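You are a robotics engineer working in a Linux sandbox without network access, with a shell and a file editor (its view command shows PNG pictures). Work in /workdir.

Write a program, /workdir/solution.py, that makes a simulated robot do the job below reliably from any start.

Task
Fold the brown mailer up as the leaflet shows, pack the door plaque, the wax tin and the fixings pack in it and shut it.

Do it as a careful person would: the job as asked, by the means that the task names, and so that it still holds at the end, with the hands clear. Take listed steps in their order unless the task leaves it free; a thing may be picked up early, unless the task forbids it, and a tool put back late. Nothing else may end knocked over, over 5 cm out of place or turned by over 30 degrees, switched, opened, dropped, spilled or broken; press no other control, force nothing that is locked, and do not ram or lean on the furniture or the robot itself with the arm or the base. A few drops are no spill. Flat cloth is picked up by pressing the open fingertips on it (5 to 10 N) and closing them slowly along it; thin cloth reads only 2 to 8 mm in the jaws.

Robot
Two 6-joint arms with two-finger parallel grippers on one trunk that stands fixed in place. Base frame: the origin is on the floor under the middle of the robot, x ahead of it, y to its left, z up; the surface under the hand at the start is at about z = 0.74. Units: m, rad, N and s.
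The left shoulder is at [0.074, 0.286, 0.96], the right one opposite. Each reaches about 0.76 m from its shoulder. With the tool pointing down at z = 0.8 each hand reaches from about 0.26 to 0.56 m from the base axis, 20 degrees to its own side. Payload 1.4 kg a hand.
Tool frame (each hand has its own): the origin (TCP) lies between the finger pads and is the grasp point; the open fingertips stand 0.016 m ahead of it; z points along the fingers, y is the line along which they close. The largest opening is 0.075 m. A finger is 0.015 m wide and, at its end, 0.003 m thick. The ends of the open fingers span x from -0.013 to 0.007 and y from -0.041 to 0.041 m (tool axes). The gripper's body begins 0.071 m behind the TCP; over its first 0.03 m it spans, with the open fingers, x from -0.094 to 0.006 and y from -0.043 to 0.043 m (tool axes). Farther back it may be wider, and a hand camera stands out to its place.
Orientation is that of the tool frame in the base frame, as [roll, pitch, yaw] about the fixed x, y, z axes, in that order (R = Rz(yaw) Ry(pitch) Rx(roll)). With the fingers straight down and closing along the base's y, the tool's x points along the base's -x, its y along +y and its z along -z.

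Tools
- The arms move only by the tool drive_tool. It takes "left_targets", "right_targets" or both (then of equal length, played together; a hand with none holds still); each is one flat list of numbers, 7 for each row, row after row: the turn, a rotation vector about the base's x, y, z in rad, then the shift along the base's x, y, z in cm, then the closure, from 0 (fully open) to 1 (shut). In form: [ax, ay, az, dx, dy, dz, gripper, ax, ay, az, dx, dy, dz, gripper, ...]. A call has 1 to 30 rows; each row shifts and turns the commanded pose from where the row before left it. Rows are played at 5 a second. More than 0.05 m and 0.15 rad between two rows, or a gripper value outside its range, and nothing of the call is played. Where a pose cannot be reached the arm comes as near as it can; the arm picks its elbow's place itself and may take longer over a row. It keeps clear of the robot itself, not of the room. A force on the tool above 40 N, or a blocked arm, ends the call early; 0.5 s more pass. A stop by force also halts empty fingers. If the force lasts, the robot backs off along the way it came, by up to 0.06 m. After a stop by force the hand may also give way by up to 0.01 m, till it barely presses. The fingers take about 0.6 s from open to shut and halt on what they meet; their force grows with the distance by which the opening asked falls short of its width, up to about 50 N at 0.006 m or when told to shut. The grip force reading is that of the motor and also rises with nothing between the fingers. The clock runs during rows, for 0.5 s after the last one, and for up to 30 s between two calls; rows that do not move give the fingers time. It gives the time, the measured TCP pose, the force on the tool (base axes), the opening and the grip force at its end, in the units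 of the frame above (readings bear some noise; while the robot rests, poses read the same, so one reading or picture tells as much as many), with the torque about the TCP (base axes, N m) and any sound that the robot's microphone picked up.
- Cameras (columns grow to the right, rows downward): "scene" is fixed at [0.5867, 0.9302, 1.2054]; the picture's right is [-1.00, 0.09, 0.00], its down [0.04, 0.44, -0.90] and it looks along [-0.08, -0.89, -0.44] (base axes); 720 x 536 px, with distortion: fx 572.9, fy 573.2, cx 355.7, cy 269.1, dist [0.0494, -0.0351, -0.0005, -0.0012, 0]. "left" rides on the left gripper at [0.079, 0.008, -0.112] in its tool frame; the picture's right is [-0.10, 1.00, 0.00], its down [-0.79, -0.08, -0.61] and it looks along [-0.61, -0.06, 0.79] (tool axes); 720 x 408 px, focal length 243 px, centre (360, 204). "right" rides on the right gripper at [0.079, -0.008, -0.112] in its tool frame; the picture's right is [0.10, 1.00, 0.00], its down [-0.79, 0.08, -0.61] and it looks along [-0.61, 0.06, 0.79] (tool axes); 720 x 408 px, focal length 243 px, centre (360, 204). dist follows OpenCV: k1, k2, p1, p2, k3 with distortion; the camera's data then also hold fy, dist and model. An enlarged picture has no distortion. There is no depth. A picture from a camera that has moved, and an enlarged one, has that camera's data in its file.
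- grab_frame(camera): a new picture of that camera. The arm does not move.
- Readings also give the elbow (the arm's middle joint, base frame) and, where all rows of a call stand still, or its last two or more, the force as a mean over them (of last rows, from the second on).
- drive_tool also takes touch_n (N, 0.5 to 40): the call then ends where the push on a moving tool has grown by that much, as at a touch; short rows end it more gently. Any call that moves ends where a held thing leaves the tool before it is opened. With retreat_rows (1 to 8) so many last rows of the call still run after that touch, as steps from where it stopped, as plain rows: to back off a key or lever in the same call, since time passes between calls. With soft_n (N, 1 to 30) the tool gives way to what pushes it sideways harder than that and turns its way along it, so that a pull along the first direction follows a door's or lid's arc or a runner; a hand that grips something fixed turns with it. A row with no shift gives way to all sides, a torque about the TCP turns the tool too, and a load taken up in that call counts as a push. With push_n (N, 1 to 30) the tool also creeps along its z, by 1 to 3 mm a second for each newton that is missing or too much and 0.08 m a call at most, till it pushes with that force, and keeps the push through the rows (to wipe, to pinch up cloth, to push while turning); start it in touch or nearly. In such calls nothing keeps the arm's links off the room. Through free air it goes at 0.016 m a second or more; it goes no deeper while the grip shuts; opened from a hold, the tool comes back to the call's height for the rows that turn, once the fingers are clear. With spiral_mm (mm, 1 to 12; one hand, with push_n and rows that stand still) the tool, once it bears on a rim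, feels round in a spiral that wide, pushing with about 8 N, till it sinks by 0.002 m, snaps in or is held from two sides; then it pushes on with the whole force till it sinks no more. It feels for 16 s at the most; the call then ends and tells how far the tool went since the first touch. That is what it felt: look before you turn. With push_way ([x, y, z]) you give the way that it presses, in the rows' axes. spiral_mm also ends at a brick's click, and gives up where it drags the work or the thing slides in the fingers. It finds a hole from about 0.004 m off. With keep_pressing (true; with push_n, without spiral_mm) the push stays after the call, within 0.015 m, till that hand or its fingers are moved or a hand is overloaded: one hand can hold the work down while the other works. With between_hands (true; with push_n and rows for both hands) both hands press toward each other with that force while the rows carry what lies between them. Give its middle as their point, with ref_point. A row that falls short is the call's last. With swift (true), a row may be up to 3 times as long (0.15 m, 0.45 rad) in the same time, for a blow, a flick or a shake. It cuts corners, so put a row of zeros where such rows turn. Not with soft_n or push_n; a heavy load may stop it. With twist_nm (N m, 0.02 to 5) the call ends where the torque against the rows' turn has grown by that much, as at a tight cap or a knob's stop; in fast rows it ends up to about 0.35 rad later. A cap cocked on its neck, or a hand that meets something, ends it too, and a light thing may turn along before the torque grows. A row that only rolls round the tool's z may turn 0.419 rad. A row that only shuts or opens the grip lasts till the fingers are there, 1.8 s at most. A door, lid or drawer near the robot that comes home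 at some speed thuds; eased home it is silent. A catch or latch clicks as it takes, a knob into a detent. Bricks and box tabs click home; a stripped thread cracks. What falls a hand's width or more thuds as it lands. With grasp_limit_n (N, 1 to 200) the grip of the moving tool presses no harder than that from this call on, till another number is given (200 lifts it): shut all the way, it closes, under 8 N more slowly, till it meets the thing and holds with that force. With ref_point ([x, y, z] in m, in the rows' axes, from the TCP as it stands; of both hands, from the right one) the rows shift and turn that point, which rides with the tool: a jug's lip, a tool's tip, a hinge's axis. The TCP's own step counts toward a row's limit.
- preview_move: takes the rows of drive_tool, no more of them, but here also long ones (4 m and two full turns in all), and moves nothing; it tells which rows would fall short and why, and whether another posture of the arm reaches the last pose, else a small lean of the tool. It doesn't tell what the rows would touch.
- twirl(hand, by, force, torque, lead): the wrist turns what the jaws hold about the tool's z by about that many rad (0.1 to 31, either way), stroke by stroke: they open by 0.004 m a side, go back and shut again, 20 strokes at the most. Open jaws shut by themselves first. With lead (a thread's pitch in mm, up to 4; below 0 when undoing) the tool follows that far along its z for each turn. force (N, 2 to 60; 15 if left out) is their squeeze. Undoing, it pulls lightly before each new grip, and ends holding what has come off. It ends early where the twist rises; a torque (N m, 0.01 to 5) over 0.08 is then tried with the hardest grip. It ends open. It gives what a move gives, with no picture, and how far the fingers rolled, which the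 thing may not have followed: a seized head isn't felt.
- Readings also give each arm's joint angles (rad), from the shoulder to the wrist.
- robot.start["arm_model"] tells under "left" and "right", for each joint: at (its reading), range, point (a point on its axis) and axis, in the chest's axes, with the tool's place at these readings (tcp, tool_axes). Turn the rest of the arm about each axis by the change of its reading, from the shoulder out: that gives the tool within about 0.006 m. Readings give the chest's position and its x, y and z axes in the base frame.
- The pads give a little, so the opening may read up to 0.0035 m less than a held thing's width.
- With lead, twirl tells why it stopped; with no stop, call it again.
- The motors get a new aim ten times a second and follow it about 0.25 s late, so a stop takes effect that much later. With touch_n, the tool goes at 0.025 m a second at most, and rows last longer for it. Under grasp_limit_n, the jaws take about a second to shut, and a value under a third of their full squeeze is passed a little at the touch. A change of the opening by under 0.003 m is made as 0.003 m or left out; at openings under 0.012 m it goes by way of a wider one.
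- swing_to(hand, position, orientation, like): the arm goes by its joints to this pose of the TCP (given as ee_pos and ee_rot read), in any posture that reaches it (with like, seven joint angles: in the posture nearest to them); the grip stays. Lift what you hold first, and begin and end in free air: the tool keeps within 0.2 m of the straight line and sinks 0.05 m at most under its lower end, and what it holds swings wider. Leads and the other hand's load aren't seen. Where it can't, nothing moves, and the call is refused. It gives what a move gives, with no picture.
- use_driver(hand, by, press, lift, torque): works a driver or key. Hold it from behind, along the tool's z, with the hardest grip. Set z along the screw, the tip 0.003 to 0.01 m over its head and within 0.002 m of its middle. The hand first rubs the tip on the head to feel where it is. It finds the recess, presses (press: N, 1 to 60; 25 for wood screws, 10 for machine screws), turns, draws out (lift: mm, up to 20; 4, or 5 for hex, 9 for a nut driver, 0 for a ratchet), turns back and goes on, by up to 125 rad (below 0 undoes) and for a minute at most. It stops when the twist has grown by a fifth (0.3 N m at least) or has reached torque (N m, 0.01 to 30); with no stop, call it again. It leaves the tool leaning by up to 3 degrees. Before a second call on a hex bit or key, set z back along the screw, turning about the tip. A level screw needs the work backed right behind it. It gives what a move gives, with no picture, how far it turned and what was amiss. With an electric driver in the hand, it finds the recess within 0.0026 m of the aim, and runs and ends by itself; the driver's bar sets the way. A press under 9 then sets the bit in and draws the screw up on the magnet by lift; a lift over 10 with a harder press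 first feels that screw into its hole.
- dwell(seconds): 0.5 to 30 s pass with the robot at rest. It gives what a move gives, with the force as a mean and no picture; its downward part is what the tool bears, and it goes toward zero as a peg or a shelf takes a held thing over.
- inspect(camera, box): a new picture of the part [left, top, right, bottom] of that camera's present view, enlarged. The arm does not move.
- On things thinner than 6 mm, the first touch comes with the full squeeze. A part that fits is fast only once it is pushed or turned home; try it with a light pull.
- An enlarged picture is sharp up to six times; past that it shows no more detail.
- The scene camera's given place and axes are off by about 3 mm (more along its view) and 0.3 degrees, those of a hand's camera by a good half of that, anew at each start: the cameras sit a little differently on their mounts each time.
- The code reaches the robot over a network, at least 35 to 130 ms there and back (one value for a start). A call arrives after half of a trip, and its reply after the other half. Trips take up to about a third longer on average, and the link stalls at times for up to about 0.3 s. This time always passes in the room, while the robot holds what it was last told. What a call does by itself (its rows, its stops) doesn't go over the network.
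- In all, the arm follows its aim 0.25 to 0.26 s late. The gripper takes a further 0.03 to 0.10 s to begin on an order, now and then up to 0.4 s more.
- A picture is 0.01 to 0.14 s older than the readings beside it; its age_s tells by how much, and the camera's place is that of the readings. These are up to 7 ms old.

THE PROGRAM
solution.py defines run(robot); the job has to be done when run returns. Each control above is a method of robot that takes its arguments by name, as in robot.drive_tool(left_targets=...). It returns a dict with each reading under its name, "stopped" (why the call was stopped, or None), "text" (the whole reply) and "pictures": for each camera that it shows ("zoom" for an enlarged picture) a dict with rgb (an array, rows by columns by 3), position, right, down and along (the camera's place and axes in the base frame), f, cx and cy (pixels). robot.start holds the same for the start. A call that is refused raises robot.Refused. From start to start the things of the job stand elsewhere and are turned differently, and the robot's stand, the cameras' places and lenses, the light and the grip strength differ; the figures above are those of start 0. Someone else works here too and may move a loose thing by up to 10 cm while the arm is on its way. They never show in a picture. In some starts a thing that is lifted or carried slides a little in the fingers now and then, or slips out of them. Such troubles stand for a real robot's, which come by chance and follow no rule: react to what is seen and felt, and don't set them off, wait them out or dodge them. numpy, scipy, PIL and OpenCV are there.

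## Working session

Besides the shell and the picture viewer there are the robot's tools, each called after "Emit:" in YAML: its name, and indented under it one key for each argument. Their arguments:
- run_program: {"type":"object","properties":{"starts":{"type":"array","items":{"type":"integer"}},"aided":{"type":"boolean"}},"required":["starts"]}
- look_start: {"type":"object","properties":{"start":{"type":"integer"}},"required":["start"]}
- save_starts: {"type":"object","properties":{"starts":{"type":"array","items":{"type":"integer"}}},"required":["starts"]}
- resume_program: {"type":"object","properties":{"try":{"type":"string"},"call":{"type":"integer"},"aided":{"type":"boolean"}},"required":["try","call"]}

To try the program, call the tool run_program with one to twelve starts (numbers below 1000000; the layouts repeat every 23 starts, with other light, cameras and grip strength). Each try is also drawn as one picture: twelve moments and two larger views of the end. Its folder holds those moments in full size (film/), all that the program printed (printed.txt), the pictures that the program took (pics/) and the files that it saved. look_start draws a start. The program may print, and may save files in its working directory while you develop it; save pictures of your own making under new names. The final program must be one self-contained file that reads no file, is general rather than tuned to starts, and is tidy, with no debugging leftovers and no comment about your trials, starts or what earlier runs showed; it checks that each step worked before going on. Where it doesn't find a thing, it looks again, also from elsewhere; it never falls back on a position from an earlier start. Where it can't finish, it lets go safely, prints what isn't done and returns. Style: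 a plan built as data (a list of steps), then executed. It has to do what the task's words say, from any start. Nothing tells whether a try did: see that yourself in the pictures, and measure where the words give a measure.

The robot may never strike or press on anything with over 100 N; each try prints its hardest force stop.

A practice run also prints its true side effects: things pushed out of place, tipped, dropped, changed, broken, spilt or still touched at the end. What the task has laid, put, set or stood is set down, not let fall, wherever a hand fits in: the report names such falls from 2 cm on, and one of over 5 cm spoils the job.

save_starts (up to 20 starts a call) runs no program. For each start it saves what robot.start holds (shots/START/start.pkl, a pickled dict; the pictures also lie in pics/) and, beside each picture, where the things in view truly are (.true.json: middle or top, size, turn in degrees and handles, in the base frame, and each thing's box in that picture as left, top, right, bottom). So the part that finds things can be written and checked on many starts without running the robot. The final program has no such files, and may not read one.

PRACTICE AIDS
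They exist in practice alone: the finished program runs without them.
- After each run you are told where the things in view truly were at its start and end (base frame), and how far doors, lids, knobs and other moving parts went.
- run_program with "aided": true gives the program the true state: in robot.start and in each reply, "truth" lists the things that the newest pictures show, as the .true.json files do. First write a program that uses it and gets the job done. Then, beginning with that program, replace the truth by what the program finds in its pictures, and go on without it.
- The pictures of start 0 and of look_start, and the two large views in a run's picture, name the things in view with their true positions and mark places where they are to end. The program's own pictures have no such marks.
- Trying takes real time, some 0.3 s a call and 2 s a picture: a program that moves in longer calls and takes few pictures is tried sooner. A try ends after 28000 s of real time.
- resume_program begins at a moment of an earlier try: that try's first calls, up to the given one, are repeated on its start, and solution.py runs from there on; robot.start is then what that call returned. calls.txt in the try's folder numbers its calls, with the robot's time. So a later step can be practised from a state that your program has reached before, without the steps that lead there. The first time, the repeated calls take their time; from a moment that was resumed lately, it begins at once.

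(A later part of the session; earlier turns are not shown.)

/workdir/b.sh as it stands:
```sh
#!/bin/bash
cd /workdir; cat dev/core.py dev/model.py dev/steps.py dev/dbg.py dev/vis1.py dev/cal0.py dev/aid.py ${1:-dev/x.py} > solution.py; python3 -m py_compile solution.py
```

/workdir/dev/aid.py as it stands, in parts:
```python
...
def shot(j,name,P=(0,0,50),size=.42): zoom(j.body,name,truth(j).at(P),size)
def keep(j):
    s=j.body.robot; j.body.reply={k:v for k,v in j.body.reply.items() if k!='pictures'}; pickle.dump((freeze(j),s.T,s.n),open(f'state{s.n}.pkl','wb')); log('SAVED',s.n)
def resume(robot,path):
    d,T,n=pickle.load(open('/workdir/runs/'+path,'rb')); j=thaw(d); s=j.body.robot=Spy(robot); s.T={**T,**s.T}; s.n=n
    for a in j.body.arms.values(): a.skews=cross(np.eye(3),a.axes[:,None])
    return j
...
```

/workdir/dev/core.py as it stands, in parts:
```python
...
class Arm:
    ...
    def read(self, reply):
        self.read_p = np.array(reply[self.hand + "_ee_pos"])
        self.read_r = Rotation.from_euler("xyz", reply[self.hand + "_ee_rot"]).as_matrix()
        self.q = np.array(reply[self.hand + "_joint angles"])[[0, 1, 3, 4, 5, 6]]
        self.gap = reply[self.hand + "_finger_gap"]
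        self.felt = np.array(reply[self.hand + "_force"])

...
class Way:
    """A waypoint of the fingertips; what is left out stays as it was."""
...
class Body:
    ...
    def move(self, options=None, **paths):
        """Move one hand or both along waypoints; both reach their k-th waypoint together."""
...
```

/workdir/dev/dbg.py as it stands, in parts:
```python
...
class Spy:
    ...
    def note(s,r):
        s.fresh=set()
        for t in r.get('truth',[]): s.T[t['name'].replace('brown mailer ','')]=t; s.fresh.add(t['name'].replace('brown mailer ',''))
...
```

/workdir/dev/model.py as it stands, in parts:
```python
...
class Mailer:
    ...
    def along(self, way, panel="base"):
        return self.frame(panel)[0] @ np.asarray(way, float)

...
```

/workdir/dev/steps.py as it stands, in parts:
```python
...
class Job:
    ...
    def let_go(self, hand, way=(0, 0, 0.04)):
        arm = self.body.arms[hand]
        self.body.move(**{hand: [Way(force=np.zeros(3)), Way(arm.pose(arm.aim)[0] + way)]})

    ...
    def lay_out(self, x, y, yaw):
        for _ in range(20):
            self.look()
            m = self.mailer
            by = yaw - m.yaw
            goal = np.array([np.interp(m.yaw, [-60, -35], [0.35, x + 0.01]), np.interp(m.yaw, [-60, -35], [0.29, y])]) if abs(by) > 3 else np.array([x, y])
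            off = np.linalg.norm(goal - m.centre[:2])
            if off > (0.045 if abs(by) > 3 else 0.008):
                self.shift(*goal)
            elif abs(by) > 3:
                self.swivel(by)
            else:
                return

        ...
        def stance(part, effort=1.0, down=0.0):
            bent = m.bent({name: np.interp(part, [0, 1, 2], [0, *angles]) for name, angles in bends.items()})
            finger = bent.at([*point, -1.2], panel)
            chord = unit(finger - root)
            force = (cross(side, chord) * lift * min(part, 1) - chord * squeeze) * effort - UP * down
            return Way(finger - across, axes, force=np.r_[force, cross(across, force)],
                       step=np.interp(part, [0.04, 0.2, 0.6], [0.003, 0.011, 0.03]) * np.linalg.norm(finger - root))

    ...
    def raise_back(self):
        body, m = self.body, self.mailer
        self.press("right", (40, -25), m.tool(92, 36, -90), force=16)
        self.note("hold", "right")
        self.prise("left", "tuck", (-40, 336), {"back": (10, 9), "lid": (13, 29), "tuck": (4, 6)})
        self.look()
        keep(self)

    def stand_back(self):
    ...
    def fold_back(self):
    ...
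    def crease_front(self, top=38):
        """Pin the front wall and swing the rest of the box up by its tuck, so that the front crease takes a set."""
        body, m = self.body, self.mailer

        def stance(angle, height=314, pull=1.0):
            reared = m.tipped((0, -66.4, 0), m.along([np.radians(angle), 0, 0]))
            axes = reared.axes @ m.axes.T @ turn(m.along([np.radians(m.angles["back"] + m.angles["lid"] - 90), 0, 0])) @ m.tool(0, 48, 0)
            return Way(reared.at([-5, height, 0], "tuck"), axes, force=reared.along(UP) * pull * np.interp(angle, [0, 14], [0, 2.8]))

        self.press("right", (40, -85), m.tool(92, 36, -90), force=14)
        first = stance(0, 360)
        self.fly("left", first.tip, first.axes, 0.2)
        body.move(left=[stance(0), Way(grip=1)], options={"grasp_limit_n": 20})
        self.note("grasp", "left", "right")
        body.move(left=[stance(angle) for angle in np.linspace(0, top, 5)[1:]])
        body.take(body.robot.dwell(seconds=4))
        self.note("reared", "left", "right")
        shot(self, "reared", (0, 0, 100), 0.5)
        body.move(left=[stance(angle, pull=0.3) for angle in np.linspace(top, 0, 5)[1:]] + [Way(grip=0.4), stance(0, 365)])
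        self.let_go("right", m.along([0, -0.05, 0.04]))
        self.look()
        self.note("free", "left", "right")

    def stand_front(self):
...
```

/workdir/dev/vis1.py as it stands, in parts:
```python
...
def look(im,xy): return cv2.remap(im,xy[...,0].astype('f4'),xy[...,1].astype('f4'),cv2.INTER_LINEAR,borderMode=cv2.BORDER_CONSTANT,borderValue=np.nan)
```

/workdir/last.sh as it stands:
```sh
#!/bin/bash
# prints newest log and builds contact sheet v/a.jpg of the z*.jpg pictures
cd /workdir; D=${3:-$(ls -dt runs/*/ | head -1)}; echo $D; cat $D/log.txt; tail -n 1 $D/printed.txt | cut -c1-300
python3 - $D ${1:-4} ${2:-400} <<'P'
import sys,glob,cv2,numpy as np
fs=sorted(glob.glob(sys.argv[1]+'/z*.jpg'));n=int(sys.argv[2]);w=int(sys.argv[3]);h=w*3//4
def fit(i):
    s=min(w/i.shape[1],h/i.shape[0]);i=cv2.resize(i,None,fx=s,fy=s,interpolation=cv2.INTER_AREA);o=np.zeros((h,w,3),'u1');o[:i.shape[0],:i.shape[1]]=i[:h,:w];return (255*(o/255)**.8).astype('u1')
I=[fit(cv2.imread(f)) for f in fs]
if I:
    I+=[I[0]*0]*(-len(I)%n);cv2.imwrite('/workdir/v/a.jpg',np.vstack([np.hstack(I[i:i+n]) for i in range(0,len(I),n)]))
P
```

```bash
cd /workdir && cat dev/dbg.py dev/vis1.py dev/cal0.py dev/aid.py dev/x.py dev/off.py; cat o1.py
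```

```text
import pickle, time, os
LOG=open('log.txt','w')
def log(*a):
    print(*[np.round(x,1) if isinstance(x,np.ndarray) else x for x in a],file=LOG,flush=True)
np.set_printoptions(suppress=True,linewidth=200)
def Rz(a): return turn(UP*a)
class Spy:
    """wraps the robot: counts calls, keeps the truth"""
    def __init__(s,robot):
        s.r=robot; s.start=robot.start; s.Refused=robot.Refused; s.T={}; s.n=0; s.note(robot.start); s.k=0; s.fresh=set()
    def note(s,r):
        s.fresh=set()
        for t in r.get('truth',[]): s.T[t['name'].replace('brown mailer ','')]=t; s.fresh.add(t['name'].replace('brown mailer ',''))
    def __getattr__(s,name):
        def f(**kw):
            r=getattr(s.r,name)(**kw); s.n+=1; s.note(r)
            if name in('drive_tool','swing_to','preview_move'):
                txt=' '.join(l for l in r['text'].split('\n') if not l.startswith(('left_','right_','chest','clock')) and 'joints allow' not in l)
                if txt: log(f'   !#{s.n}',txt,[k for k in r if not k.startswith(('left_','right_','chest','clock','text','truth','pictures','stopped')) and 'allow' not in k],r['stopped'])
            return r
        return f
    def box(s):
        m=s.T['brown mailer']; a=np.radians(m['yaw'])
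        for p,q in(('right outer wall','left outer wall'),):
            if p in s.fresh and q in s.fresh:
                d=np.array(s.T[p]['pivot'])-s.T[q]['pivot']; a=np.arctan2(d[1],d[0])
        return np.array(m['centre'][:2]+[TABLE]),Rz(a)
    def ang(s):
        return ' '.join(f"{''.join(w[0] for w in n.split()) if n!='lid' else n}{'' if n in s.fresh else '?'}={t['now']:.0f}" for n,t in s.T.items() if 'now' in t and abs(t['now'])>0.7)
def state(b,tag,*hands):
    s=b.robot; c,B=s.box(); m=s.T['brown mailer']
    txt=' '.join(l for l in b.reply['text'].split('\n') if not l.startswith(('left_','right_','chest','clock')) and 'joints allow' not in l)
    out=[f"#{s.n} t{b.reply['clock']} {tag}"]
    for h in hands:
        a=b.arms[h]; out+=[h[0],B.T@(a.pose()[0]-c)*1000,'e',B.T@(a.pose()[0]-a.pose(a.aim)[0])*1000,'F',np.round(B.T@a.felt).astype(int)]+(['gap',round(a.gap*1000,1)] if a.gap>.001 else [])
    log(*out,'|',s.ang(),'|',m['centre'],m['yaw'],f"tilt{m['tilt']}" if m['tilt'] else '',f'MISS {b.worst*1000:.0f}' if getattr(b,'worst',0)>.002 else ''); b.worst=0
def zoom(b,name,P=None,size=0.42):
    s=b.robot; c=b.scene; P=s.box()[0]+[0,0,.04] if P is None else P
    d=np.array(P)-c['position']; z=d@c['along']; x=d@c['right']/z*c['f']+c['cx']; y=d@c['down']/z*c['f']+c['cy']; w=size/z*c['f']/2
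    r=s.inspect(camera='scene',box=[int(max(0,x-w)),int(max(0,y-w*.75)),int(min(720,x+w)),int(min(536,y+w*.75))]); p=r['pictures']['zoom']
    s.k+=1; im=p['rgb'][:,:,::-1].copy(); cv2.putText(im,f'{s.n} {name}',(5,25),0,.8,(0,0,255),2); cv2.imwrite(f'z{s.k:02d}.jpg',im)
def snap(b,hand,name=''):
    s=b.robot; p=s.grab_frame(camera=hand)['pictures'][hand]
    s.k+=1; im=p['rgb'][:,:,::-1].copy(); cv2.putText(im,f'{s.n} {name}',(5,25),0,.8,(0,0,255),2); cv2.imwrite(f'z{s.k:02d}.jpg',im); return p
def freeze(o):
    if type(o).__module__=='<run_path>': return ('@',type(o).__name__,{k:freeze(v) for k,v in o.__dict__.items() if k!='robot'})
    if type(o) is dict: return {k:freeze(v) for k,v in o.items()}
    if type(o) is list: return [freeze(v) for v in o]
    return o
def thaw(o):
    if type(o) is tuple and len(o)==3 and type(o[0]) is str and o[0]=='@':
        c=globals()[o[1]]; x=c.__new__(c); x.__dict__.update({k:thaw(v) for k,v in o[2].items()}); return x
    if type(o) is dict: return {k:thaw(v) for k,v in o.items()}
    if type(o) is list: return [thaw(v) for v in o]
    return o
def save(b):
    s=b.robot; pickle.dump((freeze(b),s.T,s.n),open(f'state{s.n}.pkl','wb')); log('SAVED',s.n)
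def load(robot,path):
    d,T,n=pickle.load(open('/workdir/runs/'+path,'rb'))
    b=thaw(d); b.robot=Spy(robot); b.robot.T={**T,**b.robot.T}; b.robot.n=n
    for a in b.arms.values():
        a.force=np.r_[a.force,0,0,0][:6]
        if not hasattr(a,'drift'): a.drift=a.lean.copy(); a.haste=2
    return b
HALF=[(0,-128.5),(6,-130.3),(10,-134.5),(11,-139.5),(104.9,-139.5),(104.9,-137.5),(142,-135),(167.5,-122),(167.5,-74),(163,-69.5),(163,-68),(181.3,-68),(181.3,-64),(259.5,-61),(259.5,-47),(263,-45),(263,-26),(259.5,-24),(259.5,24),(263,26),(263,45),(259.5,47),(259.5,61),(181.3,64),(181.3,68),(163,68),(163,69.5),(167.5,74),(167.5,122),(142,135),(104.9,137.5),(104.9,140),(97,141),(110,144),(120,149),(131,158),(140,168),(151,181),(161.5,197),(161.5,240),(97,263),(97,269),(92.5,269),(92.5,316),(90,326),(83,333),(73,336),(0,336)]
OUTLINE=np.array(HALF+[(-u,v) for u,v in HALF[-2:0:-1]])/1000
def samples(poly,step=.005):
    P=[];N=[]
    for a,b in zip(poly,np.roll(poly,-1,0)):
        L=np.linalg.norm(b-a)
        if L<.007: continue
        n=max(1,int((L-.004)/step)); d=(b-a)/L
        for k in range(n): P.append(a+d*(.002+(L-.004)*(k+.5)/n));N.append([d[1],-d[0]])
    return np.array(P),np.array(N)
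def warm(rgb):
    f=cv2.GaussianBlur(rgb.astype('f4'),(0,0),.7); return (f[...,0]-f[...,2])/(f.sum(-1)+30),f.mean(-1)
def look(im,xy): return cv2.remap(im,xy[...,0].astype('f4'),xy[...,1].astype('f4'),cv2.INTER_LINEAR,borderMode=cv2.BORDER_CONSTANT,borderValue=np.nan)
P2,N2=samples(OUTLINE)
def project(P,c,C,pic):
    d=(P-c)@C; z=np.maximum(d[...,2],1e-3); x=d[...,0]/z;y=d[...,1]/z
    return np.stack([x*pic['f']+pic['cx']-.5,y*pic['f']+pic['cy']-.5],-1),d[...,2]
def calibrate(b,h,c0,B):
    arm=b.arms[h]; obs=[]
    N=np.c_[N2,0*N2[:,0]]@B.T;P0=np.c_[P2,0*N2[:,0]]@B.T+c0
    def res(e):
        r=[e/arm.PRIOR]
        for q,sag,c,C,Wt in obs:
            c1,C1=arm.camera(q,e,sag); r.append(Wt@np.r_[c1-c,turn_of(C1@C.T)])
        return np.concatenate(r)
    sg=1 if h=='left' else -1
    for u,v,z,pitch,side,roll in[(40,0,170,0,0,0),(60,0,110,.1,.2,-1.2),(80,60,100,.5,-.3,-.8),(0,60,90,.6,.3,.3),(60,-30,100,.3,-.2,1.3),(150,-20,80,0,.3,.5),(30,-40,70,.1,-.3,0)]:
        t=c0+B@[-sg*u/1000,v/1000,z/1000]; rad=unit((t-arm.points[0])*[1,1,0])
        R=turn(np.cross(rad,UP)*pitch)@turn(rad*side)@Rz(roll)@frame(-UP,-rad)
        b.fly(h,t,R,1); b.move(**{h:[Way()]})
        pic=b.robot.grab_frame(camera=h)['pictures'][h]; w,gray=warm(pic['rgb']); q=arm.q; sag=FLEX*arm.weight(q)
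        c_,C_=arm.camera(q); x=np.zeros(6); pose=lambda x:(c_+x[:3],turn(x[3:])@C_)
        for rad in((50,40,30,20,12,6,3,3) if len(obs)<2 else (25,18,12,6,3,3)):
            c,C=pose(x);P=P0.copy();P[:,2]+=np.where(((c-P)*N).sum(1)>0,.0005,.003)
            a,z=project(P,c,C,pic);t=project(P+np.cross(N,UP)*.001,c,C,pic)[0]-a;t/=np.linalg.norm(t,axis=1)[:,None]+1e-9;n=t[:,::-1]*[1,-1]
            n*=np.sign(((project(P+N*.001,c,C,pic)[0]-a)*n).sum(1))[:,None]
            s=np.arange(-rad-2,rad+2.1,.5);xy=np.clip(a[:,None]+n[:,None]*s[:,None],-9,2000);v=look(w,xy);g=look(gray,xy)
            d=np.nan_to_num(v[:,:-8]-v[:,8:])*(np.nan_to_num(g[:,8:])>62);k=d.argmax(1);ok=(d.max(1)>.07)&(z>.03)
            d2=np.nan_to_num(v[:,2:-6]-v[:,6:-2]);k=np.where(abs(np.arange(d.shape[1])-k[:,None])<=3,d2,-1).argmax(1)
            tg=(a+n*s[4:-4][k][:,None])[ok]
            fit=least_squares(lambda x:np.r_[((project(P[ok],*pose(x),pic)[0]-tg)*n[ok]).sum(1),x/([.02]*3+[.1]*3)],x,loss='cauchy',f_scale=rad/4,x_scale=.01,max_nfev=15); x=fit.x
        c,C=pose(x); tip,_,pts,ax=arm.pose(q); J=np.vstack([cross(ax,c-pts).T,ax.T])
        cov=np.linalg.inv(fit.jac.T@fit.jac)*4+J@J.T*.002**2+np.diag([.0004]*3+[.001]*3)**2
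        obs.append((q,sag,c,C,np.linalg.cholesky(np.linalg.inv(cov)).T))
        before=arm.pose()[0]
        arm.error=least_squares(res,arm.error,loss='soft_l1',f_scale=2,x_scale=arm.PRIOR,max_nfev=15).x
        0 and log(h,ok.sum(),(abs(fit.fun[:-6])<1.5).sum(),'change',(arm.pose()[0]-before)*1000)
    log(h,np.round(arm.error*1000))
def park(b,h):
    sg=1 if h=='left' else -1
    b.fly(**{h:(np.array([.33,sg*.36,.93]),frame([.2,0,-1],[-1,0,0]),1)},floor=.9)
def tool(B,z,x): return frame(B@np.array(z,float),B@np.array(x,float))
SHORT={'front wall':'front','back wall':'back','lid':'lid'}
def pname(n):
    for p in PANELS:
        if p!='base' and all(w in n.split() for w in p.split()) and len(n.split())<=len(p.split())+1 and (p not in('front','back','lid') or n in SHORT): return p
def truth(j):
    s=j.body.robot; t=s.T['brown mailer']; ang=dict(j.mailer.angles) if j.mailer else dict.fromkeys(PANELS,0.)
    for n in s.fresh:
        if 'now' in s.T[n]:
            p=pname(n)
            if p: ang[p]=s.T[n]['now']
            else: log('unknown',n)
    yaw=t['yaw']
    if {'right outer wall','left outer wall'}<=s.fresh:
        d=np.array(s.T['right outer wall']['pivot'])-s.T['left outer wall']['pivot']; yaw=np.degrees(np.arctan2(d[1],d[0]))
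    return Mailer(t['centre'],yaw,ang)
def _look(j,*a,**k): j.mailer=truth(j)
def abbr(p): return ''.join(w[0] for w in p.split()).upper() if ' ' in p else p
def _note(j,tag,*hands):
    b=j.body; s=b.robot; m=truth(j); B=m.axes; out=[f"#{s.n} t{b.reply['clock']:.0f} {tag}"]; fr={pname(n) for n in s.fresh}
    for h in hands:
        a=b.arms[h]; p=a.pose()[0]; I=lambda v:str(np.round(v).astype(int).tolist()).replace(' ','')
        out+=[h[0].upper()+I(B.T@(p-m.centre)*1000),'e'+I(B.T@(p-a.pose(a.aim)[0])*1000),'F'+I(B.T@a.felt)]+([f'gap{a.gap*1000:.1f}'] if a.gap>.001 else [])
    t=s.T['brown mailer']
    log(*out,'|',' '.join(f"{abbr(p)}={v:.0f}" for p,v in m.angles.items() if abs(v)>.7 and p in fr),f"| {m.centre[0]*1000:.0f},{m.centre[1]*1000:.0f},{m.yaw:.1f}",f"tilt{t['tilt']}" if t['tilt'] else '',f'MISS {b.worst*1000:.0f}' if getattr(b,'worst',0)>.002 else ''); b.worst=0
Job.look=_look; Job.note=_note
def begin(robot):
    j=Job(Spy(robot)); j.body.scene={k:v for k,v in robot.start['pictures']['scene'].items() if k!='rgb'}; j.body.reply=robot.start; j.look(); return j
def shot(j,name,P=(0,0,50),size=.42): zoom(j.body,name,truth(j).at(P),size)
def keep(j):
    s=j.body.robot; j.body.reply={k:v for k,v in j.body.reply.items() if k!='pictures'}; pickle.dump((freeze(j),s.T,s.n),open(f'state{s.n}.pkl','wb')); log('SAVED',s.n)
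def resume(robot,path):
    d,T,n=pickle.load(open('/workdir/runs/'+path,'rb')); j=thaw(d); s=j.body.robot=Spy(robot); s.T={**T,**s.T}; s.n=n
    for a in j.body.arms.values(): a.skews=cross(np.eye(3),a.axes[:,None])
    return j
def cal(j,h): m=j.mailer; calibrate(j.body,h,m.centre-UP*.0015,m.axes)
def run(robot):
    j=resume(robot,'037_start8/state117.pkl'); b=j.body; b.worst=0
    j.crease_front(); keep(j); j.stand_front(); shot(j,'end'); keep(j)
# offline clearance tools
exec(open('/workdir/dev/geom.py').read()); exec(open('/workdir/dev/model.py').read())
def sd_poly(P,poly):
    a=np.array(poly,float); b=np.roll(a,-1,0); e=b-a; w=P[:,None]-a
    t=np.clip((w*e).sum(2)/(e*e).sum(1),0,1); d=np.linalg.norm(w-t[...,None]*e,axis=2).min(1)
    ins=(((a[:,1]>P[:,None,1])!=(b[:,1]>P[:,None,1]))&(P[:,None,0]<a[:,0]+e[:,0]*w[...,1]/np.where(e[:,1]==0,1e-9,e[:,1]))).sum(1)%2==1
    return np.where(ins,-d,d)
def panel_d(S,m,p):
    r,t=m.frame(p); L=(S[:,:3]-t)@r*1000; d=np.maximum(sd_poly(L[:,:2],PANELS[p][3]),0)
    return np.hypot(d,np.maximum(abs(L[:,2])-1.5,0))-S[:,3]*1000
def clear(h,q,gap,m,touch=(),low=9):
    S,nf=spheres(ARMS[h],q,gap); tip,R=ARMS[h].pose(q)[:2]; hh=-((S[:,:3]-tip)@R[:,2])*1000; hh[nf:]=999
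    out={}
    for p in PANELS:
        d=panel_d(S,m,p); out[p]=(d+np.clip(45-hh,0,45)*.28).min() if p in touch else d.min()
    out['table']=((S[:,2]-S[:,3]-TABLE)*1000)[hh>20].min()
    out['BODY']=sd_box(S,[-.3,-.5,.806],[.161,.5,.863])[:-9].min()*1000
    return S,out
def margin(h,q): a=ARMS[h]; return np.minimum(q-a.low,a.high-q)
def pose_report(m,tag,**hands):
    "hands: h=(tip,R,gap,touch)"
    SS=[];txt=[tag.ljust(14)]
    for h,(tip,R,gap,touch) in hands.items():
        q,miss=ARMS[h].reach(tip,R); S,o=clear(h,q,gap,m,touch); SS.append(S)
        mg=margin(h,q); w=sorted(o.items(),key=lambda x:x[1])
        txt.append(f"{h[0].upper()}:"+(f" MISS{miss*1000:.0f}" if miss>.0015 else '')+f" q{np.round(q,1).tolist()}".replace(', ',',')+(f" lim{mg.argmin()}:{mg.min():.2f}" if mg.min()<.2 else '')+' '+' '.join(f"{k.replace(' ','_')}={v:.0f}" for k,v in w if v<(25 if k=='BODY' else 12) and not(k in touch and v>2)))
    if len(SS)==2: txt.append(f"arms={dist_ss(*SS).min()*1000:.0f}")
    print(' | '.join(txt))
def lean(az,el):
    "direction the fingers point: azimuth from +u toward +v, and degrees below the horizontal"
    az,el=np.radians([az,el]); return np.array([np.cos(az)*np.cos(el),np.sin(az)*np.cos(el),-np.sin(el)])
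def aim_of(az,el,roll):
    "box-frame tool axes; roll 0 = camera side down (toward the way the hand leans from)"
    z=lean(az,el); x=lean(az,el+90); return turn(z*np.radians(roll))@frame(z,x)
def score(h,states,ori,others=None,verbose=False):
    sc=[];q=None
    for i,(m,tip,gap,touch) in enumerate(states):
        R=m.axes@aim_of(*(ori(i) if callable(ori) else ori))
        q,miss=ARMS[h].reach(tip,R) if q is None else ARMS[h].solve(tip,R,q)
        if miss>.02: return -100-miss*1000
        S,o=clear(h,q,gap,m,touch); o['BODY']-=12; o['table']+=8
        o['joint']=margin(h,q).min()*60+3-miss*4000; o['elbow']=(q[2]-.35)*60
        if others is not None and others[i] is not None: o['arm']=dist_ss(S,others[i]).min()*1000-18
        sc+=list(o.values())
        if verbose: print('   ',i,np.round(q,1),{k:round(v) for k,v in sorted(o.items(),key=lambda x:x[1])[:4] if v<20})
    sc=np.array(sc); return -4*np.log(np.exp(-np.clip(sc,-150,99)/4).sum()+np.exp(-25/4))
def body_of(h,m,tip,ori,gap=0): return spheres(ARMS[h],ARMS[h].reach(tip,m.axes@aim_of(*ori))[0],gap)[0]
def search(h,states,others=None,az=(-180,180),el=(10,90),roll=(-180,180),n=150,keep=2,seed=0):
    rg=np.random.default_rng(seed); lo,hi=np.array([az,el,roll],float).T
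    C=sorted([(score(h,states,o,others),tuple(o)) for o in rg.uniform(lo,hi,(n,3))],reverse=True)[:keep]
    out=[]
    for s,o in C:
        o=np.array(o)
        for sg in np.geomspace(18,4,45):
            o2=np.clip(o+rg.normal(0,sg,3)*[1,.6,1.3],lo,hi); s2=score(h,states,o2,others)
            if s2>s: s,o=s2,o2
        out.append((round(s,1),np.round(o).astype(int).tolist()))
    out.sort(reverse=True); print(h,out); score(h,states,out[0][1],others,True); return out[0][1]
def seq_report(h,states,others=None,show=True):
    "states: (mailer,tip,R,gap,touch) followed continuously"
    q=None; worst=(99,)
    for i,(m,tip,R,gap,touch) in enumerate(states):
        q,miss=ARMS[h].reach(tip,R) if q is None else ARMS[h].solve(tip,R,q,60)
        S,o=clear(h,q,gap,m,touch); o['BODY']-=12; mg=margin(h,q); o[f'joint{mg.argmin()}']=mg.min()*60+3-miss*4000; o['elbow']=(q[2]-.35)*60
        if others is not None: o['arm']=dist_ss(S,others).min()*1000-18
        w=sorted(o.items(),key=lambda x:x[1]); worst=min(worst,(round(w[0][1]),w[0][0],i))
        if show: print('   ',i,np.round(q,1),{k:round(v) for k,v in w[:4] if v<20})
    return worst
def grasp_R(m,panel,inward,lam,flip=1):
    "tool in the panel's plane, pointing along inward turned by lam about w"
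    z=turn(UP*np.radians(lam))@np.array([*inward,0.]); return m.frame(panel)[0]@frame(z,flip*np.cross(z,UP))
def cmd_q(h,tip,R,F=(0,0,0),M=(0,0,0)):
    a=ARMS[h]; q=a.reach(tip,R)[0]; t,_,P,A=a.pose(q); return q+(np.cross(A,t-P)@np.array(F,float)+A@np.array(M,float))/STIFFNESS
def cmd_gap(l,r,gl=0,gr=0): return round(dist_ss(spheres(ARMS['left'],l,gl)[0],spheres(ARMS['right'],r,gr)[0]).min()*1000)
def sc(h,st,H):
    q=None;S_=[]
    for m,tip,R,gap,touch in st:
        q,miss=ARMS[h].reach(tip,R) if q is None else ARMS[h].solve(tip,R,q,60)
        if miss>.02: return -100-miss*1000
        S,o=clear(h,q,gap,m,touch); o['BODY']-=12; o['table']+=5; o['j']=margin(h,q).min()*60+3-miss*4000; o['elbow']=(q[2]-.35)*60
        if H is not None: o['arm']=dist_ss(S[::2],H[::2]).min()*1000-25
        S_+=list(o.values())
    return -4*np.log(np.exp(-np.clip(S_,-150,99)/4).sum()+np.exp(-25/4))
def opt(f,x0,sig,n=60,seed=0):
    rg=np.random.default_rng(seed); best=max([(f(np.array(x,float)),i) for i,x in enumerate(x0)]); s,x=best[0],np.array(x0[best[1]],float)
    for g in np.geomspace(1,.25,n):
        y=x+rg.normal(0,1,x.shape)*sig*g; t=f(y)
        if t>s: s,x=t,y
    return round(s,1),np.round(x).astype(int).tolist()
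exec(open('dev/off.py').read())
A={'back':76,'lid':15,'front':78}; A.update({e:85 for e in PANELS if 'ear' in e})
def roll_states(m,side,K,seq):
    s=SIDES[side]; st=[]
    for o,p in seq:
        k=m.bent({side+' outer':o,side+' top':p,side+' inner':p}); t=o+2*p
        hd,dip,lean=[np.interp(t,[70,130,190],c) for c in zip(*K[0])]
        R=turn(m.along([np.radians(lean),0,0]))@m.tool(hd,dip,K[1])
        f=k.at([s*238,K[2],-3],side+' inner'); g=0
        if p>=40: g=min(70,abs((m.axes.T@(f-m.centre))[0]*1000-s*111))
        y=R[:,1]*np.sign(R[:,1]@m.along([s,0,0])); st.append((k,f+y*g/2000,R,g,(side+' inner',side+' outer',side+' top')))
    return st
SEQ=[(8,0),(40,6),(70,6),(91,10),(91,28),(90,45),(90,60),(90,75),(90,88)]
m=Mailer((.38,.32),-88).bent(A)
print('lift left P2'); seq_report('left',[(k,k.at([0,314,0],'tuck'),k.tool(0,55,0),3,('tuck',)) for a in(0,18) for k in[m.tipped((0,-66.4,0),m.along([np.radians(a),0,0]))]])
print('lift left P2'); seq_report('left',[(k,k.at([0,314,0],'tuck'),k.tool(0,75,180),3,('tuck',)) for a in(0,18) for k in[m.tipped((0,-66.4,0),m.along([np.radians(a),0,0]))]])
H=body_of('left',m,m.at([-40,-5,1.5]),(60,75,0)); pose_report(m,'hold',left=(m.at([-40,-5,1.5]),m.tool(60,75,0),0,('base',)))
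for r in(90,-90): seq_report('right',roll_states(m,'right',([(175,28,0),(175,30,0),(175,40,0)],r,30),SEQ[:4]),H)
m=Mailer((.37,.15),-88).bent(A).bent({'right outer':48})
print('lift right P3'); seq_report('right',[(k,k.at([50,314,0],'tuck'),k.tool(180,40,0),3,('tuck',)) for a in(0,18) for k in[m.tipped((0,-66.4,0),m.along([np.radians(a),0,0]))]])
for hold in((150,58,0),(130,58,0),(180,60,0)): pose_report(m,'hold',right=(m.at([25,0,1.5]),m.tool(*hold),0,('base',)))
H=body_of('right',m,m.at([25,0,1.5]),(130,58,0))
for r in(90,-90): print('left roll',r); seq_report('left',roll_states(m,'left',([(20,28,0),(10,55,5),(0,90,10)],r,10),SEQ),H)
m=m.bent({'left outer':90,'left top':90,'left inner':90})
H=body_of('left',m,m.at([-40,-5,1.5]),(40,70,0)); pose_report(m,'hold',left=(m.at([-40,-5,1.5]),m.tool(40,70,0),0,('base',)))
for r in(90,-90): print('right roll',r); seq_report('right',roll_states(m,'right',([(180,28,0),(180,55,5),(180,90,15)],r,0),SEQ[1:]),H)
```

View /workdir/start0/pics/000_scene.png

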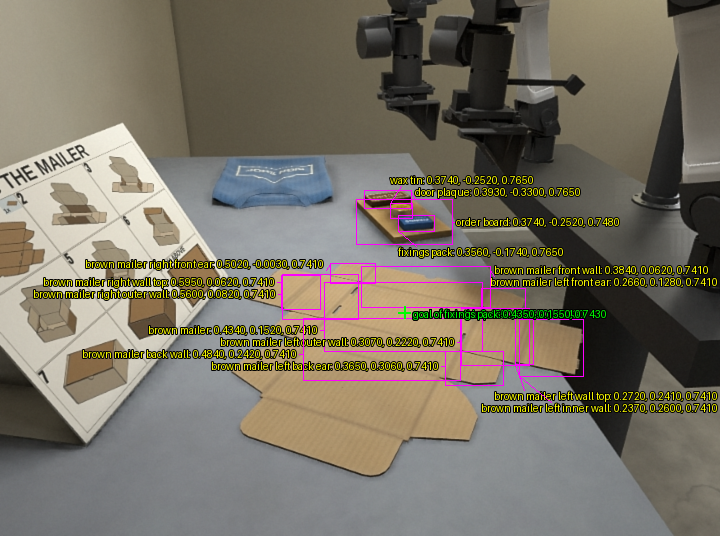

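```bash
cd /workdir && sed -i 's/"tuck", (-40, 336)/"tuck", (-60, 336)/' dev/steps.py && cat > dev/x.py <<'E'
def run(robot):
    j=resume(robot,'032_start8/state31.pkl'); b=j.body; b.worst=0; b.obstacles=[]
    j.lay_out(.405,.19,-25); j.note('laid'); j.raise_back(); j.stand_back(); j.fold_back(); keep(j)
    j.crease_front(); keep(j); j.stand_front(); shot(j,'end'); keep(j)
E
./b.sh; ls runs | tail -5; ls runs/032_start8
```

```text
039_start8
040_start8
041_start8
042_start8
043_start8
calls.txt
film
film.png
log.txt
pics
printed.txt
solution.py
state31.pkl
state48.pkl
state59.pkl
z01.jpg
```

Emit:
resume_program:
  try: "032_start8"
  call: 31
  aided: true

```text
start 8: the program crashed; ended at 259 s after 79 calls; force stops 0; side effects: none; picture: runs/044_start8/film.png
truly, at the start (base frame, m): brown mailer middle [0.376, 0.112, 0.741], turned -59.0 degrees; door plaque middle [0.474, -0.234, 0.765], turned 93.0 degrees; brown mailer inside top [0.38, 0.114, 0.743], turned -59.0 degrees; wax tin middle [0.394, -0.234, 0.765], turned 90.0 degrees; fixings pack middle [0.314, -0.234, 0.765], turned 85.0 degrees; order board middle [0.394, -0.234, 0.748], turned 90.0 degrees; brown mailer front wall middle [0.288, 0.059, 0.741], turned to 0.0 degrees (shut 90.0, open 0.0); brown mailer right front ear middle [0.359, -0.056, 0.741], turned to -0.0 degrees (shut 90.0, open 0.0); brown mailer left front ear middle [0.22, 0.175, 0.741], turned to -0.0 degrees (shut 90.0, open 0.0); brown mailer right outer wall middle [0.451, -0.012, 0.741], turned to 0.0 degrees (shut 90.0, open 0.0); brown mailer back wall middle [0.465, 0.165, 0.741], turned to -0.0 degrees (shut 90.0, open 0.0); brown mailer left outer wall middle [0.301, 0.236, 0.741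], turned to 0.0 degrees (shut 90.0, open 0.0); brown mailer right wall top middle [0.472, -0.046, 0.741], turned to 0.0 degrees (shut 90.0, open 0.0); brown mailer left wall top middle [0.281, 0.27, 0.741], turned to 0.0 degrees (shut 90.0, open 0.0); brown mailer right back ear middle [0.533, 0.049, 0.741], turned to 0.0 degrees (shut 90.0, open 0.0); brown mailer right inner wall middle [0.492, -0.08, 0.741], turned to 0.0 degrees (shut 90.0, open 0.0)
truly, at the end (base frame, m): brown mailer middle [0.414, 0.19, 0.741], turned -27.0 degrees; door plaque middle [0.474, -0.234, 0.765], turned 93.0 degrees; brown mailer inside top [0.416, 0.193, 0.743], turned -27.0 degrees; fixings pack middle [0.314, -0.234, 0.765], turned 85.0 degrees; brown mailer front wall middle [0.368, 0.099, 0.748], turned to 9.7 degrees (shut 90.0, open 0.0); brown mailer tuck flap middle [0.461, 0.282, 0.973], turned to 0.2 degrees (shut 90.0, open 0.0); brown mailer right front ear middle [0.489, 0.038, 0.747], turned to 0.0 degrees (shut 90.0, open 0.0); brown mailer lid middle [0.457, 0.273, 0.876], turned to 10.1 degrees (shut 90.0, open 0.0); brown mailer left front ear middle [0.248, 0.161, 0.747], turned to 0.0 degrees (shut 90.0, open 0.0); brown mailer right outer wall middle [0.544, 0.124, 0.742], turned to 0.4 degrees (shut 90.0, open 0.0); brown mailer left lid wing middle [0.346, 0.33, 0.877], turned to 0.0 degrees (shut 90.0, open 0.0); brown mailer right wall top middle [0.579, 0.106, 0.742], turned to -0.0 degrees (shut 90.0, open 0.0); brown mailer right lid wing middle [0.568, 0.217, 0.877], turned to 0.0 degrees (shut 90.0, open 0.0); brown mailer back wall middle [0.449, 0.258, 0.777], turned to 73.9 degrees (shut 90.0, open 0.0); brown mailer right inner wall middle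 [0.614, 0.088, 0.742], turned to 0.0 degrees (shut 90.0, open 0.0); brown mailer left outer wall middle [0.285, 0.255, 0.742], turned to 0.4 degrees (shut 90.0, open 0.0)
truly, parts that move: brown mailer front wall turns from 90 (shut) to 0 (open) degrees: 0 at the start, 0 to 37.9 on the way, 9.7 at the end; brown mailer right front ear turns from 90 (shut) to 0 (open) degrees: -0 at the start, -0 to -0 on the way, 0 at the end; brown mailer left front ear turns from 90 (shut) to 0 (open) degrees: -0 at the start, -0 to -0 on the way, 0 at the end; brown mailer right outer wall turns from 90 (shut) to 0 (open) degrees: 0 at the start, 0 to 1.3 on the way, 0.4 at the end; brown mailer back wall turns from 90 (shut) to 0 (open) degrees: -0 at the start, -0 to 134.9 on the way, 73.9 at the end; brown mailer left outer wall turns from 90 (shut) to 0 (open) degrees: 0 at the start, 0 to 0.4 on the way, 0.4 at the end; brown mailer right wall top turns from 90 (shut) to 0 (open) degrees: 0 at the start, 0 to 0 on the way, -0 at the end; brown mailer left wall top turns from 90 (shut) to 0 (open) degrees: 0 at the start, 0 to 0 on the way, -0 at the end
Traceback (most recent call last):
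  File "solution.py", line 827, in run
    j.crease_front(); keep(j); j.stand_front(); shot(j,'end'); keep(j)
                               ~~~~~~~~~~~~~^^
  File "solution.py", line 649, in stand_front
    raise Trouble("the front wall lies flat")
<run_path>.Trouble: the front wall lies flat
```

```bash
cd /workdir && ./last.sh 2 640
```

```text
runs/044_start8/
#35 t68 dragged L[-34,39,0] e[2,0,-1] F[0,3,10] |  | 355,237,-61.7  
#40 t76 dragged L[-29,33,1] e[5,0,0] F[1,1,11] |  | 352,284,-62.5  
#44 t86 dragged L[-120,233,4] e[3,9,2] F[0,1,5] |  | 315,285,-46.0  
#49 t97 dragged L[-21,28,0] e[-9,0,-2] F[-2,-1,14] |  | 393,233,-45.6  
#53 t107 dragged L[-118,234,3] e[4,4,1] F[2,1,7] |  | 354,219,-29.0  
#59 t119 dragged L[-21,30,0] e[-9,4,-2] F[-2,1,14] |  | 419,193,-28.9  
#63 t128 dragged L[-114,241,3] e[3,3,1] F[1,2,8] |  | 411,188,-26.0  
#64 t130 laid |  | 411,188,-26.0  
#67 t139 hold R[35,-30,-8] e[-5,-4,-10] F[-2,-8,20] |  | 411,188,-26.0  
#72 t148 down L[-60,305,4] e[0,0,1] F[1,0,7] gap74.6 |  | 411,188,-26.0  
#73 t150 in L[-59,297,5] e[1,-2,2] F[1,7,3] gap75.0 |  | 411,188,-26.0  
#74 t155 yield L[-55,282,91] e[0,0,-5] F[-1,5,0] gap75.0 | back=9 lid=11 tuck=4 | 411,188,-25.0  
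#75 t157 up L[-54,259,132] e[2,5,-8] F[-1,7,3] gap75.0 | back=11 lid=22 tuck=6 | 411,188,-25.0  
#76 t162 held L[-54,257,133] e[2,3,-7] F[0,6,2] gap75.0 | back=9 lid=26 tuck=6 | 411,188,-25.0  
#77 t167 free L[-59,310,93] e[-4,-1,-7] F[1,2,-1] gap74.8 | lid=9 tuck=1 | 411,188,-25.0  MISS 18
SAVED 77
#80 t182 up L[-75,-19,217] e[-2,-2,-2] F[-1,2,0] | back=96 lid=23 tuck=1 | 413,189,-26.0  
#83 t192 free L[-106,233,182] e[2,-1,-2] F[0,-3,1] | back=46 lid=11 tuck=1 | 413,189,-26.0  
#90 t203 behind L[-3,120,34] e[-3,1,-2] F[0,2,-1] | back=52 lid=11 tuck=1 | 413,189,-26.0  MISS 33
#94 t210 top L[-3,23,49] e[-3,-3,-1] F[-2,1,3] | back=135 lid=7 RBE=-1 LBE=-1 | 413,189,-26.3  MISS 4
#95 t218 held L[-1,25,47] e[-1,-1,-2] F[0,1,4] R[35,-55,-10] e[-5,-7,-13] F[-1,-6,21] | back=134 lid=8 RBE=-1 LBE=-1 | 413,189,-26.1  
#99 t225 free L[-11,138,98] e[-1,0,0] F[1,0,0] | back=77 lid=10 LBE=-1 | 413,189,-26.0  MISS 10
SAVED 99
#105 t240 grasp L[-5,96,243] e[0,3,-2] F[1,0,1] gap2.6 R[36,-91,-8] e[-5,-5,-10] F[-2,-7,17] | back=76 lid=10 tuck=1 RBE=-1 | 413,190,-26.0  
#107 t250 reared L[-5,-79,289] e[0,0,-3] F[-2,3,-3] gap2.6 R[36,-76,-7] e[-4,-4,-10] F[-3,-6,18] | front=38 back=78 lid=9 RBE=-1 RO=1 | 408,177,-27.0 tilt38 
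#110 t259 free L[-5,95,295] e[2,0,-1] F[0,-2,-1] gap45.6 R[40,-134,42] e[-1,2,-1] F[0,1,-2] | front=10 back=74 lid=10 | 414,190,-27.0  
SAVED 110
<run_path>.Trouble: the front wall lies flat
```

View /workdir/v/a.jpg

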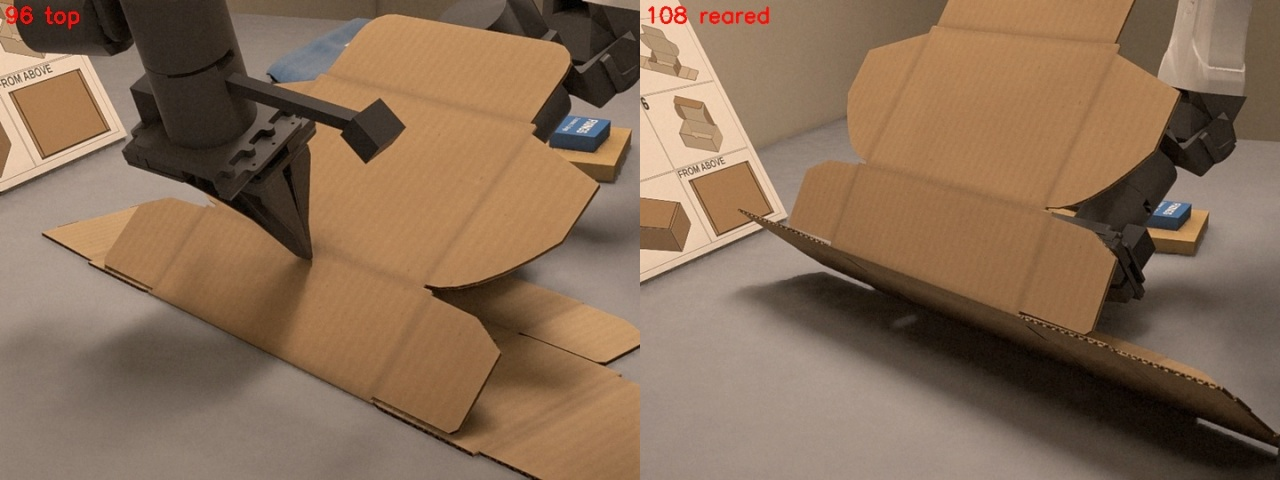

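```bash
cd /workdir && python3 - <<'E'
s=open('dev/steps.py').read()
a=s.index('        body.move(left=[stance(angle, pull=0.3) for angle in np.linspace(top, 0, 5)')
b=s.index('        self.look()',a)
s=s[:a]+'''        body.move(left=[stance(angle, pull=0.3) for angle in (top * 0.8, top * 0.6)])
        self.let_go("right", m.along([0, -0.05, 0.04]))
        body.move(left=[stance(angle, pull=0.2) for angle in np.linspace(top * 0.6, 0, 3)[1:]] + [Way(grip=0.4), stance(0, 365)])
'''+s[b:]
open('dev/steps.py','w').write(s)
E
cat > dev/x.py <<'E'
def run(robot):
    j=resume(robot,'044_start8/state99.pkl'); b=j.body; b.worst=0; b.obstacles=[]
    j.crease_front(); keep(j); j.stand_front(); shot(j,'end'); keep(j)
E
./b.sh
```

```text
(no output)
```

Emit:
resume_program:
  try: "044_start8"
  call: 68
  aided: true

```text
start 8: the program crashed; ended at 149 s after 5 calls; force stops 0; side effects: mailer is still touched; picture: runs/045_start8/film.png
truly, at the start (base frame, m): brown mailer middle [0.376, 0.112, 0.741], turned -59.0 degrees; door plaque middle [0.474, -0.234, 0.765], turned 93.0 degrees; brown mailer inside top [0.38, 0.114, 0.743], turned -59.0 degrees; wax tin middle [0.394, -0.234, 0.765], turned 90.0 degrees; fixings pack middle [0.314, -0.234, 0.765], turned 85.0 degrees; order board middle [0.394, -0.234, 0.748], turned 90.0 degrees; brown mailer front wall middle [0.288, 0.059, 0.741], turned to 0.0 degrees (shut 90.0, open 0.0); brown mailer right front ear middle [0.359, -0.056, 0.741], turned to -0.0 degrees (shut 90.0, open 0.0); brown mailer left front ear middle [0.22, 0.175, 0.741], turned to -0.0 degrees (shut 90.0, open 0.0); brown mailer right outer wall middle [0.451, -0.012, 0.741], turned to 0.0 degrees (shut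 90.0, open 0.0); brown mailer back wall middle [0.465, 0.165, 0.741], turned to -0.0 degrees (shut 90.0, open 0.0); brown mailer left outer wall middle [0.301, 0.236, 0.741], turned to 0.0 degrees (shut 90.0, open 0.0); brown mailer right wall top middle [0.472, -0.046, 0.741], turned to 0.0 degrees (shut 90.0, open 0.0); brown mailer left wall top middle [0.281, 0.27, 0.741], turned to 0.0 degrees (shut 90.0, open 0.0); brown mailer right back ear middle [0.533, 0.049, 0.741], turned to 0.0 degrees (shut 90.0, open 0.0); brown mailer right inner wall middle [0.492, -0.08, 0.741], turned to 0.0 degrees (shut 90.0, open 0.0)
truly, at the end (base frame, m): brown mailer middle [0.415, 0.194, 0.742], turned -25.0 degrees; door plaque middle [0.474, -0.234, 0.765], turned 93.0 degrees; brown mailer inside top [0.417, 0.198, 0.743], turned -25.0 degrees; wax tin middle [0.394, -0.234, 0.765], turned 90.0 degrees; fixings pack middle [0.314, -0.234, 0.765], turned 85.0 degrees; brown mailer tuck flap middle [0.545, 0.467, 0.742], turned to 0.0 degrees (shut 90.0, open 0.0); brown mailer right outer wall middle [0.546, 0.132, 0.742], turned to -0.0 degrees (shut 90.0, open 0.0); brown mailer back wall middle [0.459, 0.288, 0.742], turned to 0.0 degrees (shut 90.0, open 0.0); brown mailer right back ear middle [0.581, 0.228, 0.742], turned to 0.1 degrees (shut 90.0, open 0.0); brown mailer lid middle [0.503, 0.379, 0.742], turned to -0.0 degrees (shut 90.0, open 0.0); brown mailer left lid wing middle [0.39, 0.433, 0.742], turned to 0.0 degrees (shut 90.0, open 0.0); brown mailer right wall top middle [0.582, 0.115, 0.742], turned to -0.0 degrees (shut 90.0, open 0.0); brown mailer front wall middle [0.371, 0.102, 0.742], turned to 0.0 degrees (shut 90.0, open 0.0); brown mailer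 right front ear middle [0.493, 0.045, 0.742], turned to 0.0 degrees (shut 90.0, open 0.0); brown mailer right inner wall middle [0.617, 0.098, 0.742], turned to 0.0 degrees (shut 90.0, open 0.0); brown mailer right lid wing middle [0.615, 0.326, 0.742], turned to 0.0 degrees (shut 90.0, open 0.0)
truly, parts that move: brown mailer front wall turns from 90 (shut) to 0 (open) degrees: 0 at the start, 0 to 0.1 on the way, 0 at the end; brown mailer right front ear turns from 90 (shut) to 0 (open) degrees: -0 at the start, -0 to -0 on the way, 0 at the end; brown mailer left front ear turns from 90 (shut) to 0 (open) degrees: -0 at the start, -0 to -0 on the way, 0 at the end; brown mailer right outer wall turns from 90 (shut) to 0 (open) degrees: 0 at the start, 0 to 0 on the way, -0 at the end; brown mailer back wall turns from 90 (shut) to 0 (open) degrees: -0 at the start, -0 to -0 on the way, 0 at the end; brown mailer left outer wall turns from 90 (shut) to 0 (open) degrees: 0 at the start, 0 to 0.1 on the way, 0.1 at the end; brown mailer right wall top turns from 90 (shut) to 0 (open) degrees: 0 at the start, 0 to 0 on the way, -0 at the end; brown mailer left wall top turns from 90 (shut) to 0 (open) degrees: 0 at the start, 0 to 0 on the way, -0 at the end
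Traceback (most recent call last):
  File "solution.py", line 827, in run
    j.crease_front(); keep(j); j.stand_front(); shot(j,'end'); keep(j)
    ~~~~~~~~~~~~~~^^
  File "solution.py", line 628, in crease_front
    self.press("right", (40, -85), m.tool(92, 36, -90), force=14)
    ~~~~~~~~~~^^^^^^^^^^^^^^^^^^^^^^^^^^^^^^^^^^^^^^^^^^^^^^^^^^^
  File "solution.py", line 465, in press
    body.move(**{hand: [Way(tip + UP * 0.001, step=0.007), Way(force=-UP * force / 3), Way(force=-UP * force)]})
    ~~~~~~~~~^^^^^^^^^^^^^^^^^^^^^^^^^^^^^^^^^^^^^^^^^^^^^^^^^^^^^^^^^^^^^^^^^^^^^^^^^^^^^^^^^^^^^^^^^^^^^^^^^^^
  File "solution.py", line 269, in move
    self.play({hand: sum(self.trace(hand, ways, counts), []) for hand, ways in paths.items()}, **(options or {}))
    ~~~~~~~~~^^^^^^^^^^^^^^^^^^^^^^^^^^^^^^^^^^^^^^^^^^^^^^^^^^^^^^^^^^^^^^^^^^^^^^^^^^^^^^^^^^^^^^^^^^^^^^^^^^^^
  File "solution.py", line 234, in play
    raise Trouble("the move was stopped: " + self.reply["stopped"])
<run_path>.Trouble: the move was stopped: stopped in row 8 (right hand): the arm was blocked; the commanded pose is now the measured one
```

Emit:
resume_program:
  try: "044_start8"
  call: 99
  aided: true

```text
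start 8: the program ran to its end; ended at 296 s after 27 calls; force stops 0; side effects: none; picture: runs/046_start8/film.png
truly, at the start (base frame, m): brown mailer middle [0.376, 0.112, 0.741], turned -59.0 degrees; door plaque middle [0.474, -0.234, 0.765], turned 93.0 degrees; brown mailer inside top [0.38, 0.114, 0.743], turned -59.0 degrees; wax tin middle [0.394, -0.234, 0.765], turned 90.0 degrees; fixings pack middle [0.314, -0.234, 0.765], turned 85.0 degrees; order board middle [0.394, -0.234, 0.748], turned 90.0 degrees; brown mailer front wall middle [0.288, 0.059, 0.741], turned to 0.0 degrees (shut 90.0, open 0.0); brown mailer right front ear middle [0.359, -0.056, 0.741], turned to -0.0 degrees (shut 90.0, open 0.0); brown mailer left front ear middle [0.22, 0.175, 0.741], turned to -0.0 degrees (shut 90.0, open 0.0); brown mailer right outer wall middle [0.451, -0.012, 0.741], turned to 0.0 degrees (shut 90.0, open 0.0); brown mailer back wall middle [0.465, 0.165, 0.741], turned to -0.0 degrees (shut 90.0, open 0.0); brown mailer left outer wall middle [0.301, 0.236, 0.741], turned to 0.0 degrees (shut 90.0, open 0.0); brown mailer right wall top middle [0.472, -0.046, 0.741], turned to 0.0 degrees (shut 90.0, open 0.0); brown mailer left wall top middle [0.281, 0.27, 0.741], turned to 0.0 degrees (shut 90.0, open 0.0); brown mailer right back ear middle [0.533, 0.049, 0.741], turned to 0.0 degrees (shut 90.0, open 0.0); brown mailer right inner wall middle [0.492, -0.08, 0.741], turned to 0.0 degrees (shut 90.0, open 0.0)
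truly, at the end (base frame, m): brown mailer middle [0.415, 0.191, 0.741], turned -25.0 degrees; door plaque middle [0.474, -0.234, 0.765], turned 93.0 degrees; wax tin middle [0.394, -0.234, 0.765], turned 90.0 degrees; fixings pack middle [0.314, -0.234, 0.765], turned 85.0 degrees; brown mailer front wall middle [0.383, 0.123, 0.777], turned to 77.2 degrees (shut 90.0, open 0.0); brown mailer left lid wing middle [0.339, 0.323, 0.878], turned to 0.0 degrees (shut 90.0, open 0.0); brown mailer lid middle [0.452, 0.27, 0.877], turned to 10.1 degrees (shut 90.0, open 0.0); brown mailer right front ear middle [0.505, 0.066, 0.776], turned to 0.0 degrees (shut 90.0, open 0.0); brown mailer left front ear middle [0.261, 0.181, 0.776], turned to 0.0 degrees (shut 90.0, open 0.0); brown mailer back wall middle [0.446, 0.259, 0.777], turned to 76.4 degrees (shut 90.0, open 0.0); brown mailer left back ear middle [0.324, 0.316, 0.776], turned to -1.2 degrees (shut 90.0, open 0.0); brown mailer left outer wall middle [0.283, 0.252, 0.742], turned to 0.0 degrees (shut 90.0, open 0.0); brown mailer tuck flap middle [0.454, 0.275, 0.975], turned to 0.2 degrees (shut 90.0, open 0.0); brown mailer left wall top middle [0.247, 0.269, 0.742], turned to -0.0 degrees (shut 90.0, open 0.0); brown mailer left inner wall middle [0.212, 0.286, 0.742], turned to 0.0 degrees (shut 90.0, open 0.0); brown mailer right outer wall middle [0.546, 0.129, 0.742], turned to 0.0 degrees (shut 90.0, open 0.0)
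truly, parts that move: brown mailer front wall turns from 90 (shut) to 0 (open) degrees: 0 at the start, 0 to 133.8 on the way, 77.2 at the end; brown mailer right front ear turns from 90 (shut) to 0 (open) degrees: -0 at the start, -0 to -0 on the way, 0 at the end; brown mailer left front ear turns from 90 (shut) to 0 (open) degrees: -0 at the start, -0 to 0.1 on the way, 0 at the end; brown mailer right outer wall turns from 90 (shut) to 0 (open) degrees: 0 at the start, 0 to 1.4 on the way, 0 at the end; brown mailer back wall turns from 90 (shut) to 0 (open) degrees: -0 at the start, -0 to 134.9 on the way, 76.4 at the end; brown mailer left outer wall turns from 90 (shut) to 0 (open) degrees: 0 at the start, 0 to 0.6 on the way, 0 at the end; brown mailer right wall top turns from 90 (shut) to 0 (open) degrees: 0 at the start, 0 to 0 on the way, -0 at the end; brown mailer left wall top turns from 90 (shut) to 0 (open) degrees: 0 at the start, 0 to 0 on the way, -0 at the end
```

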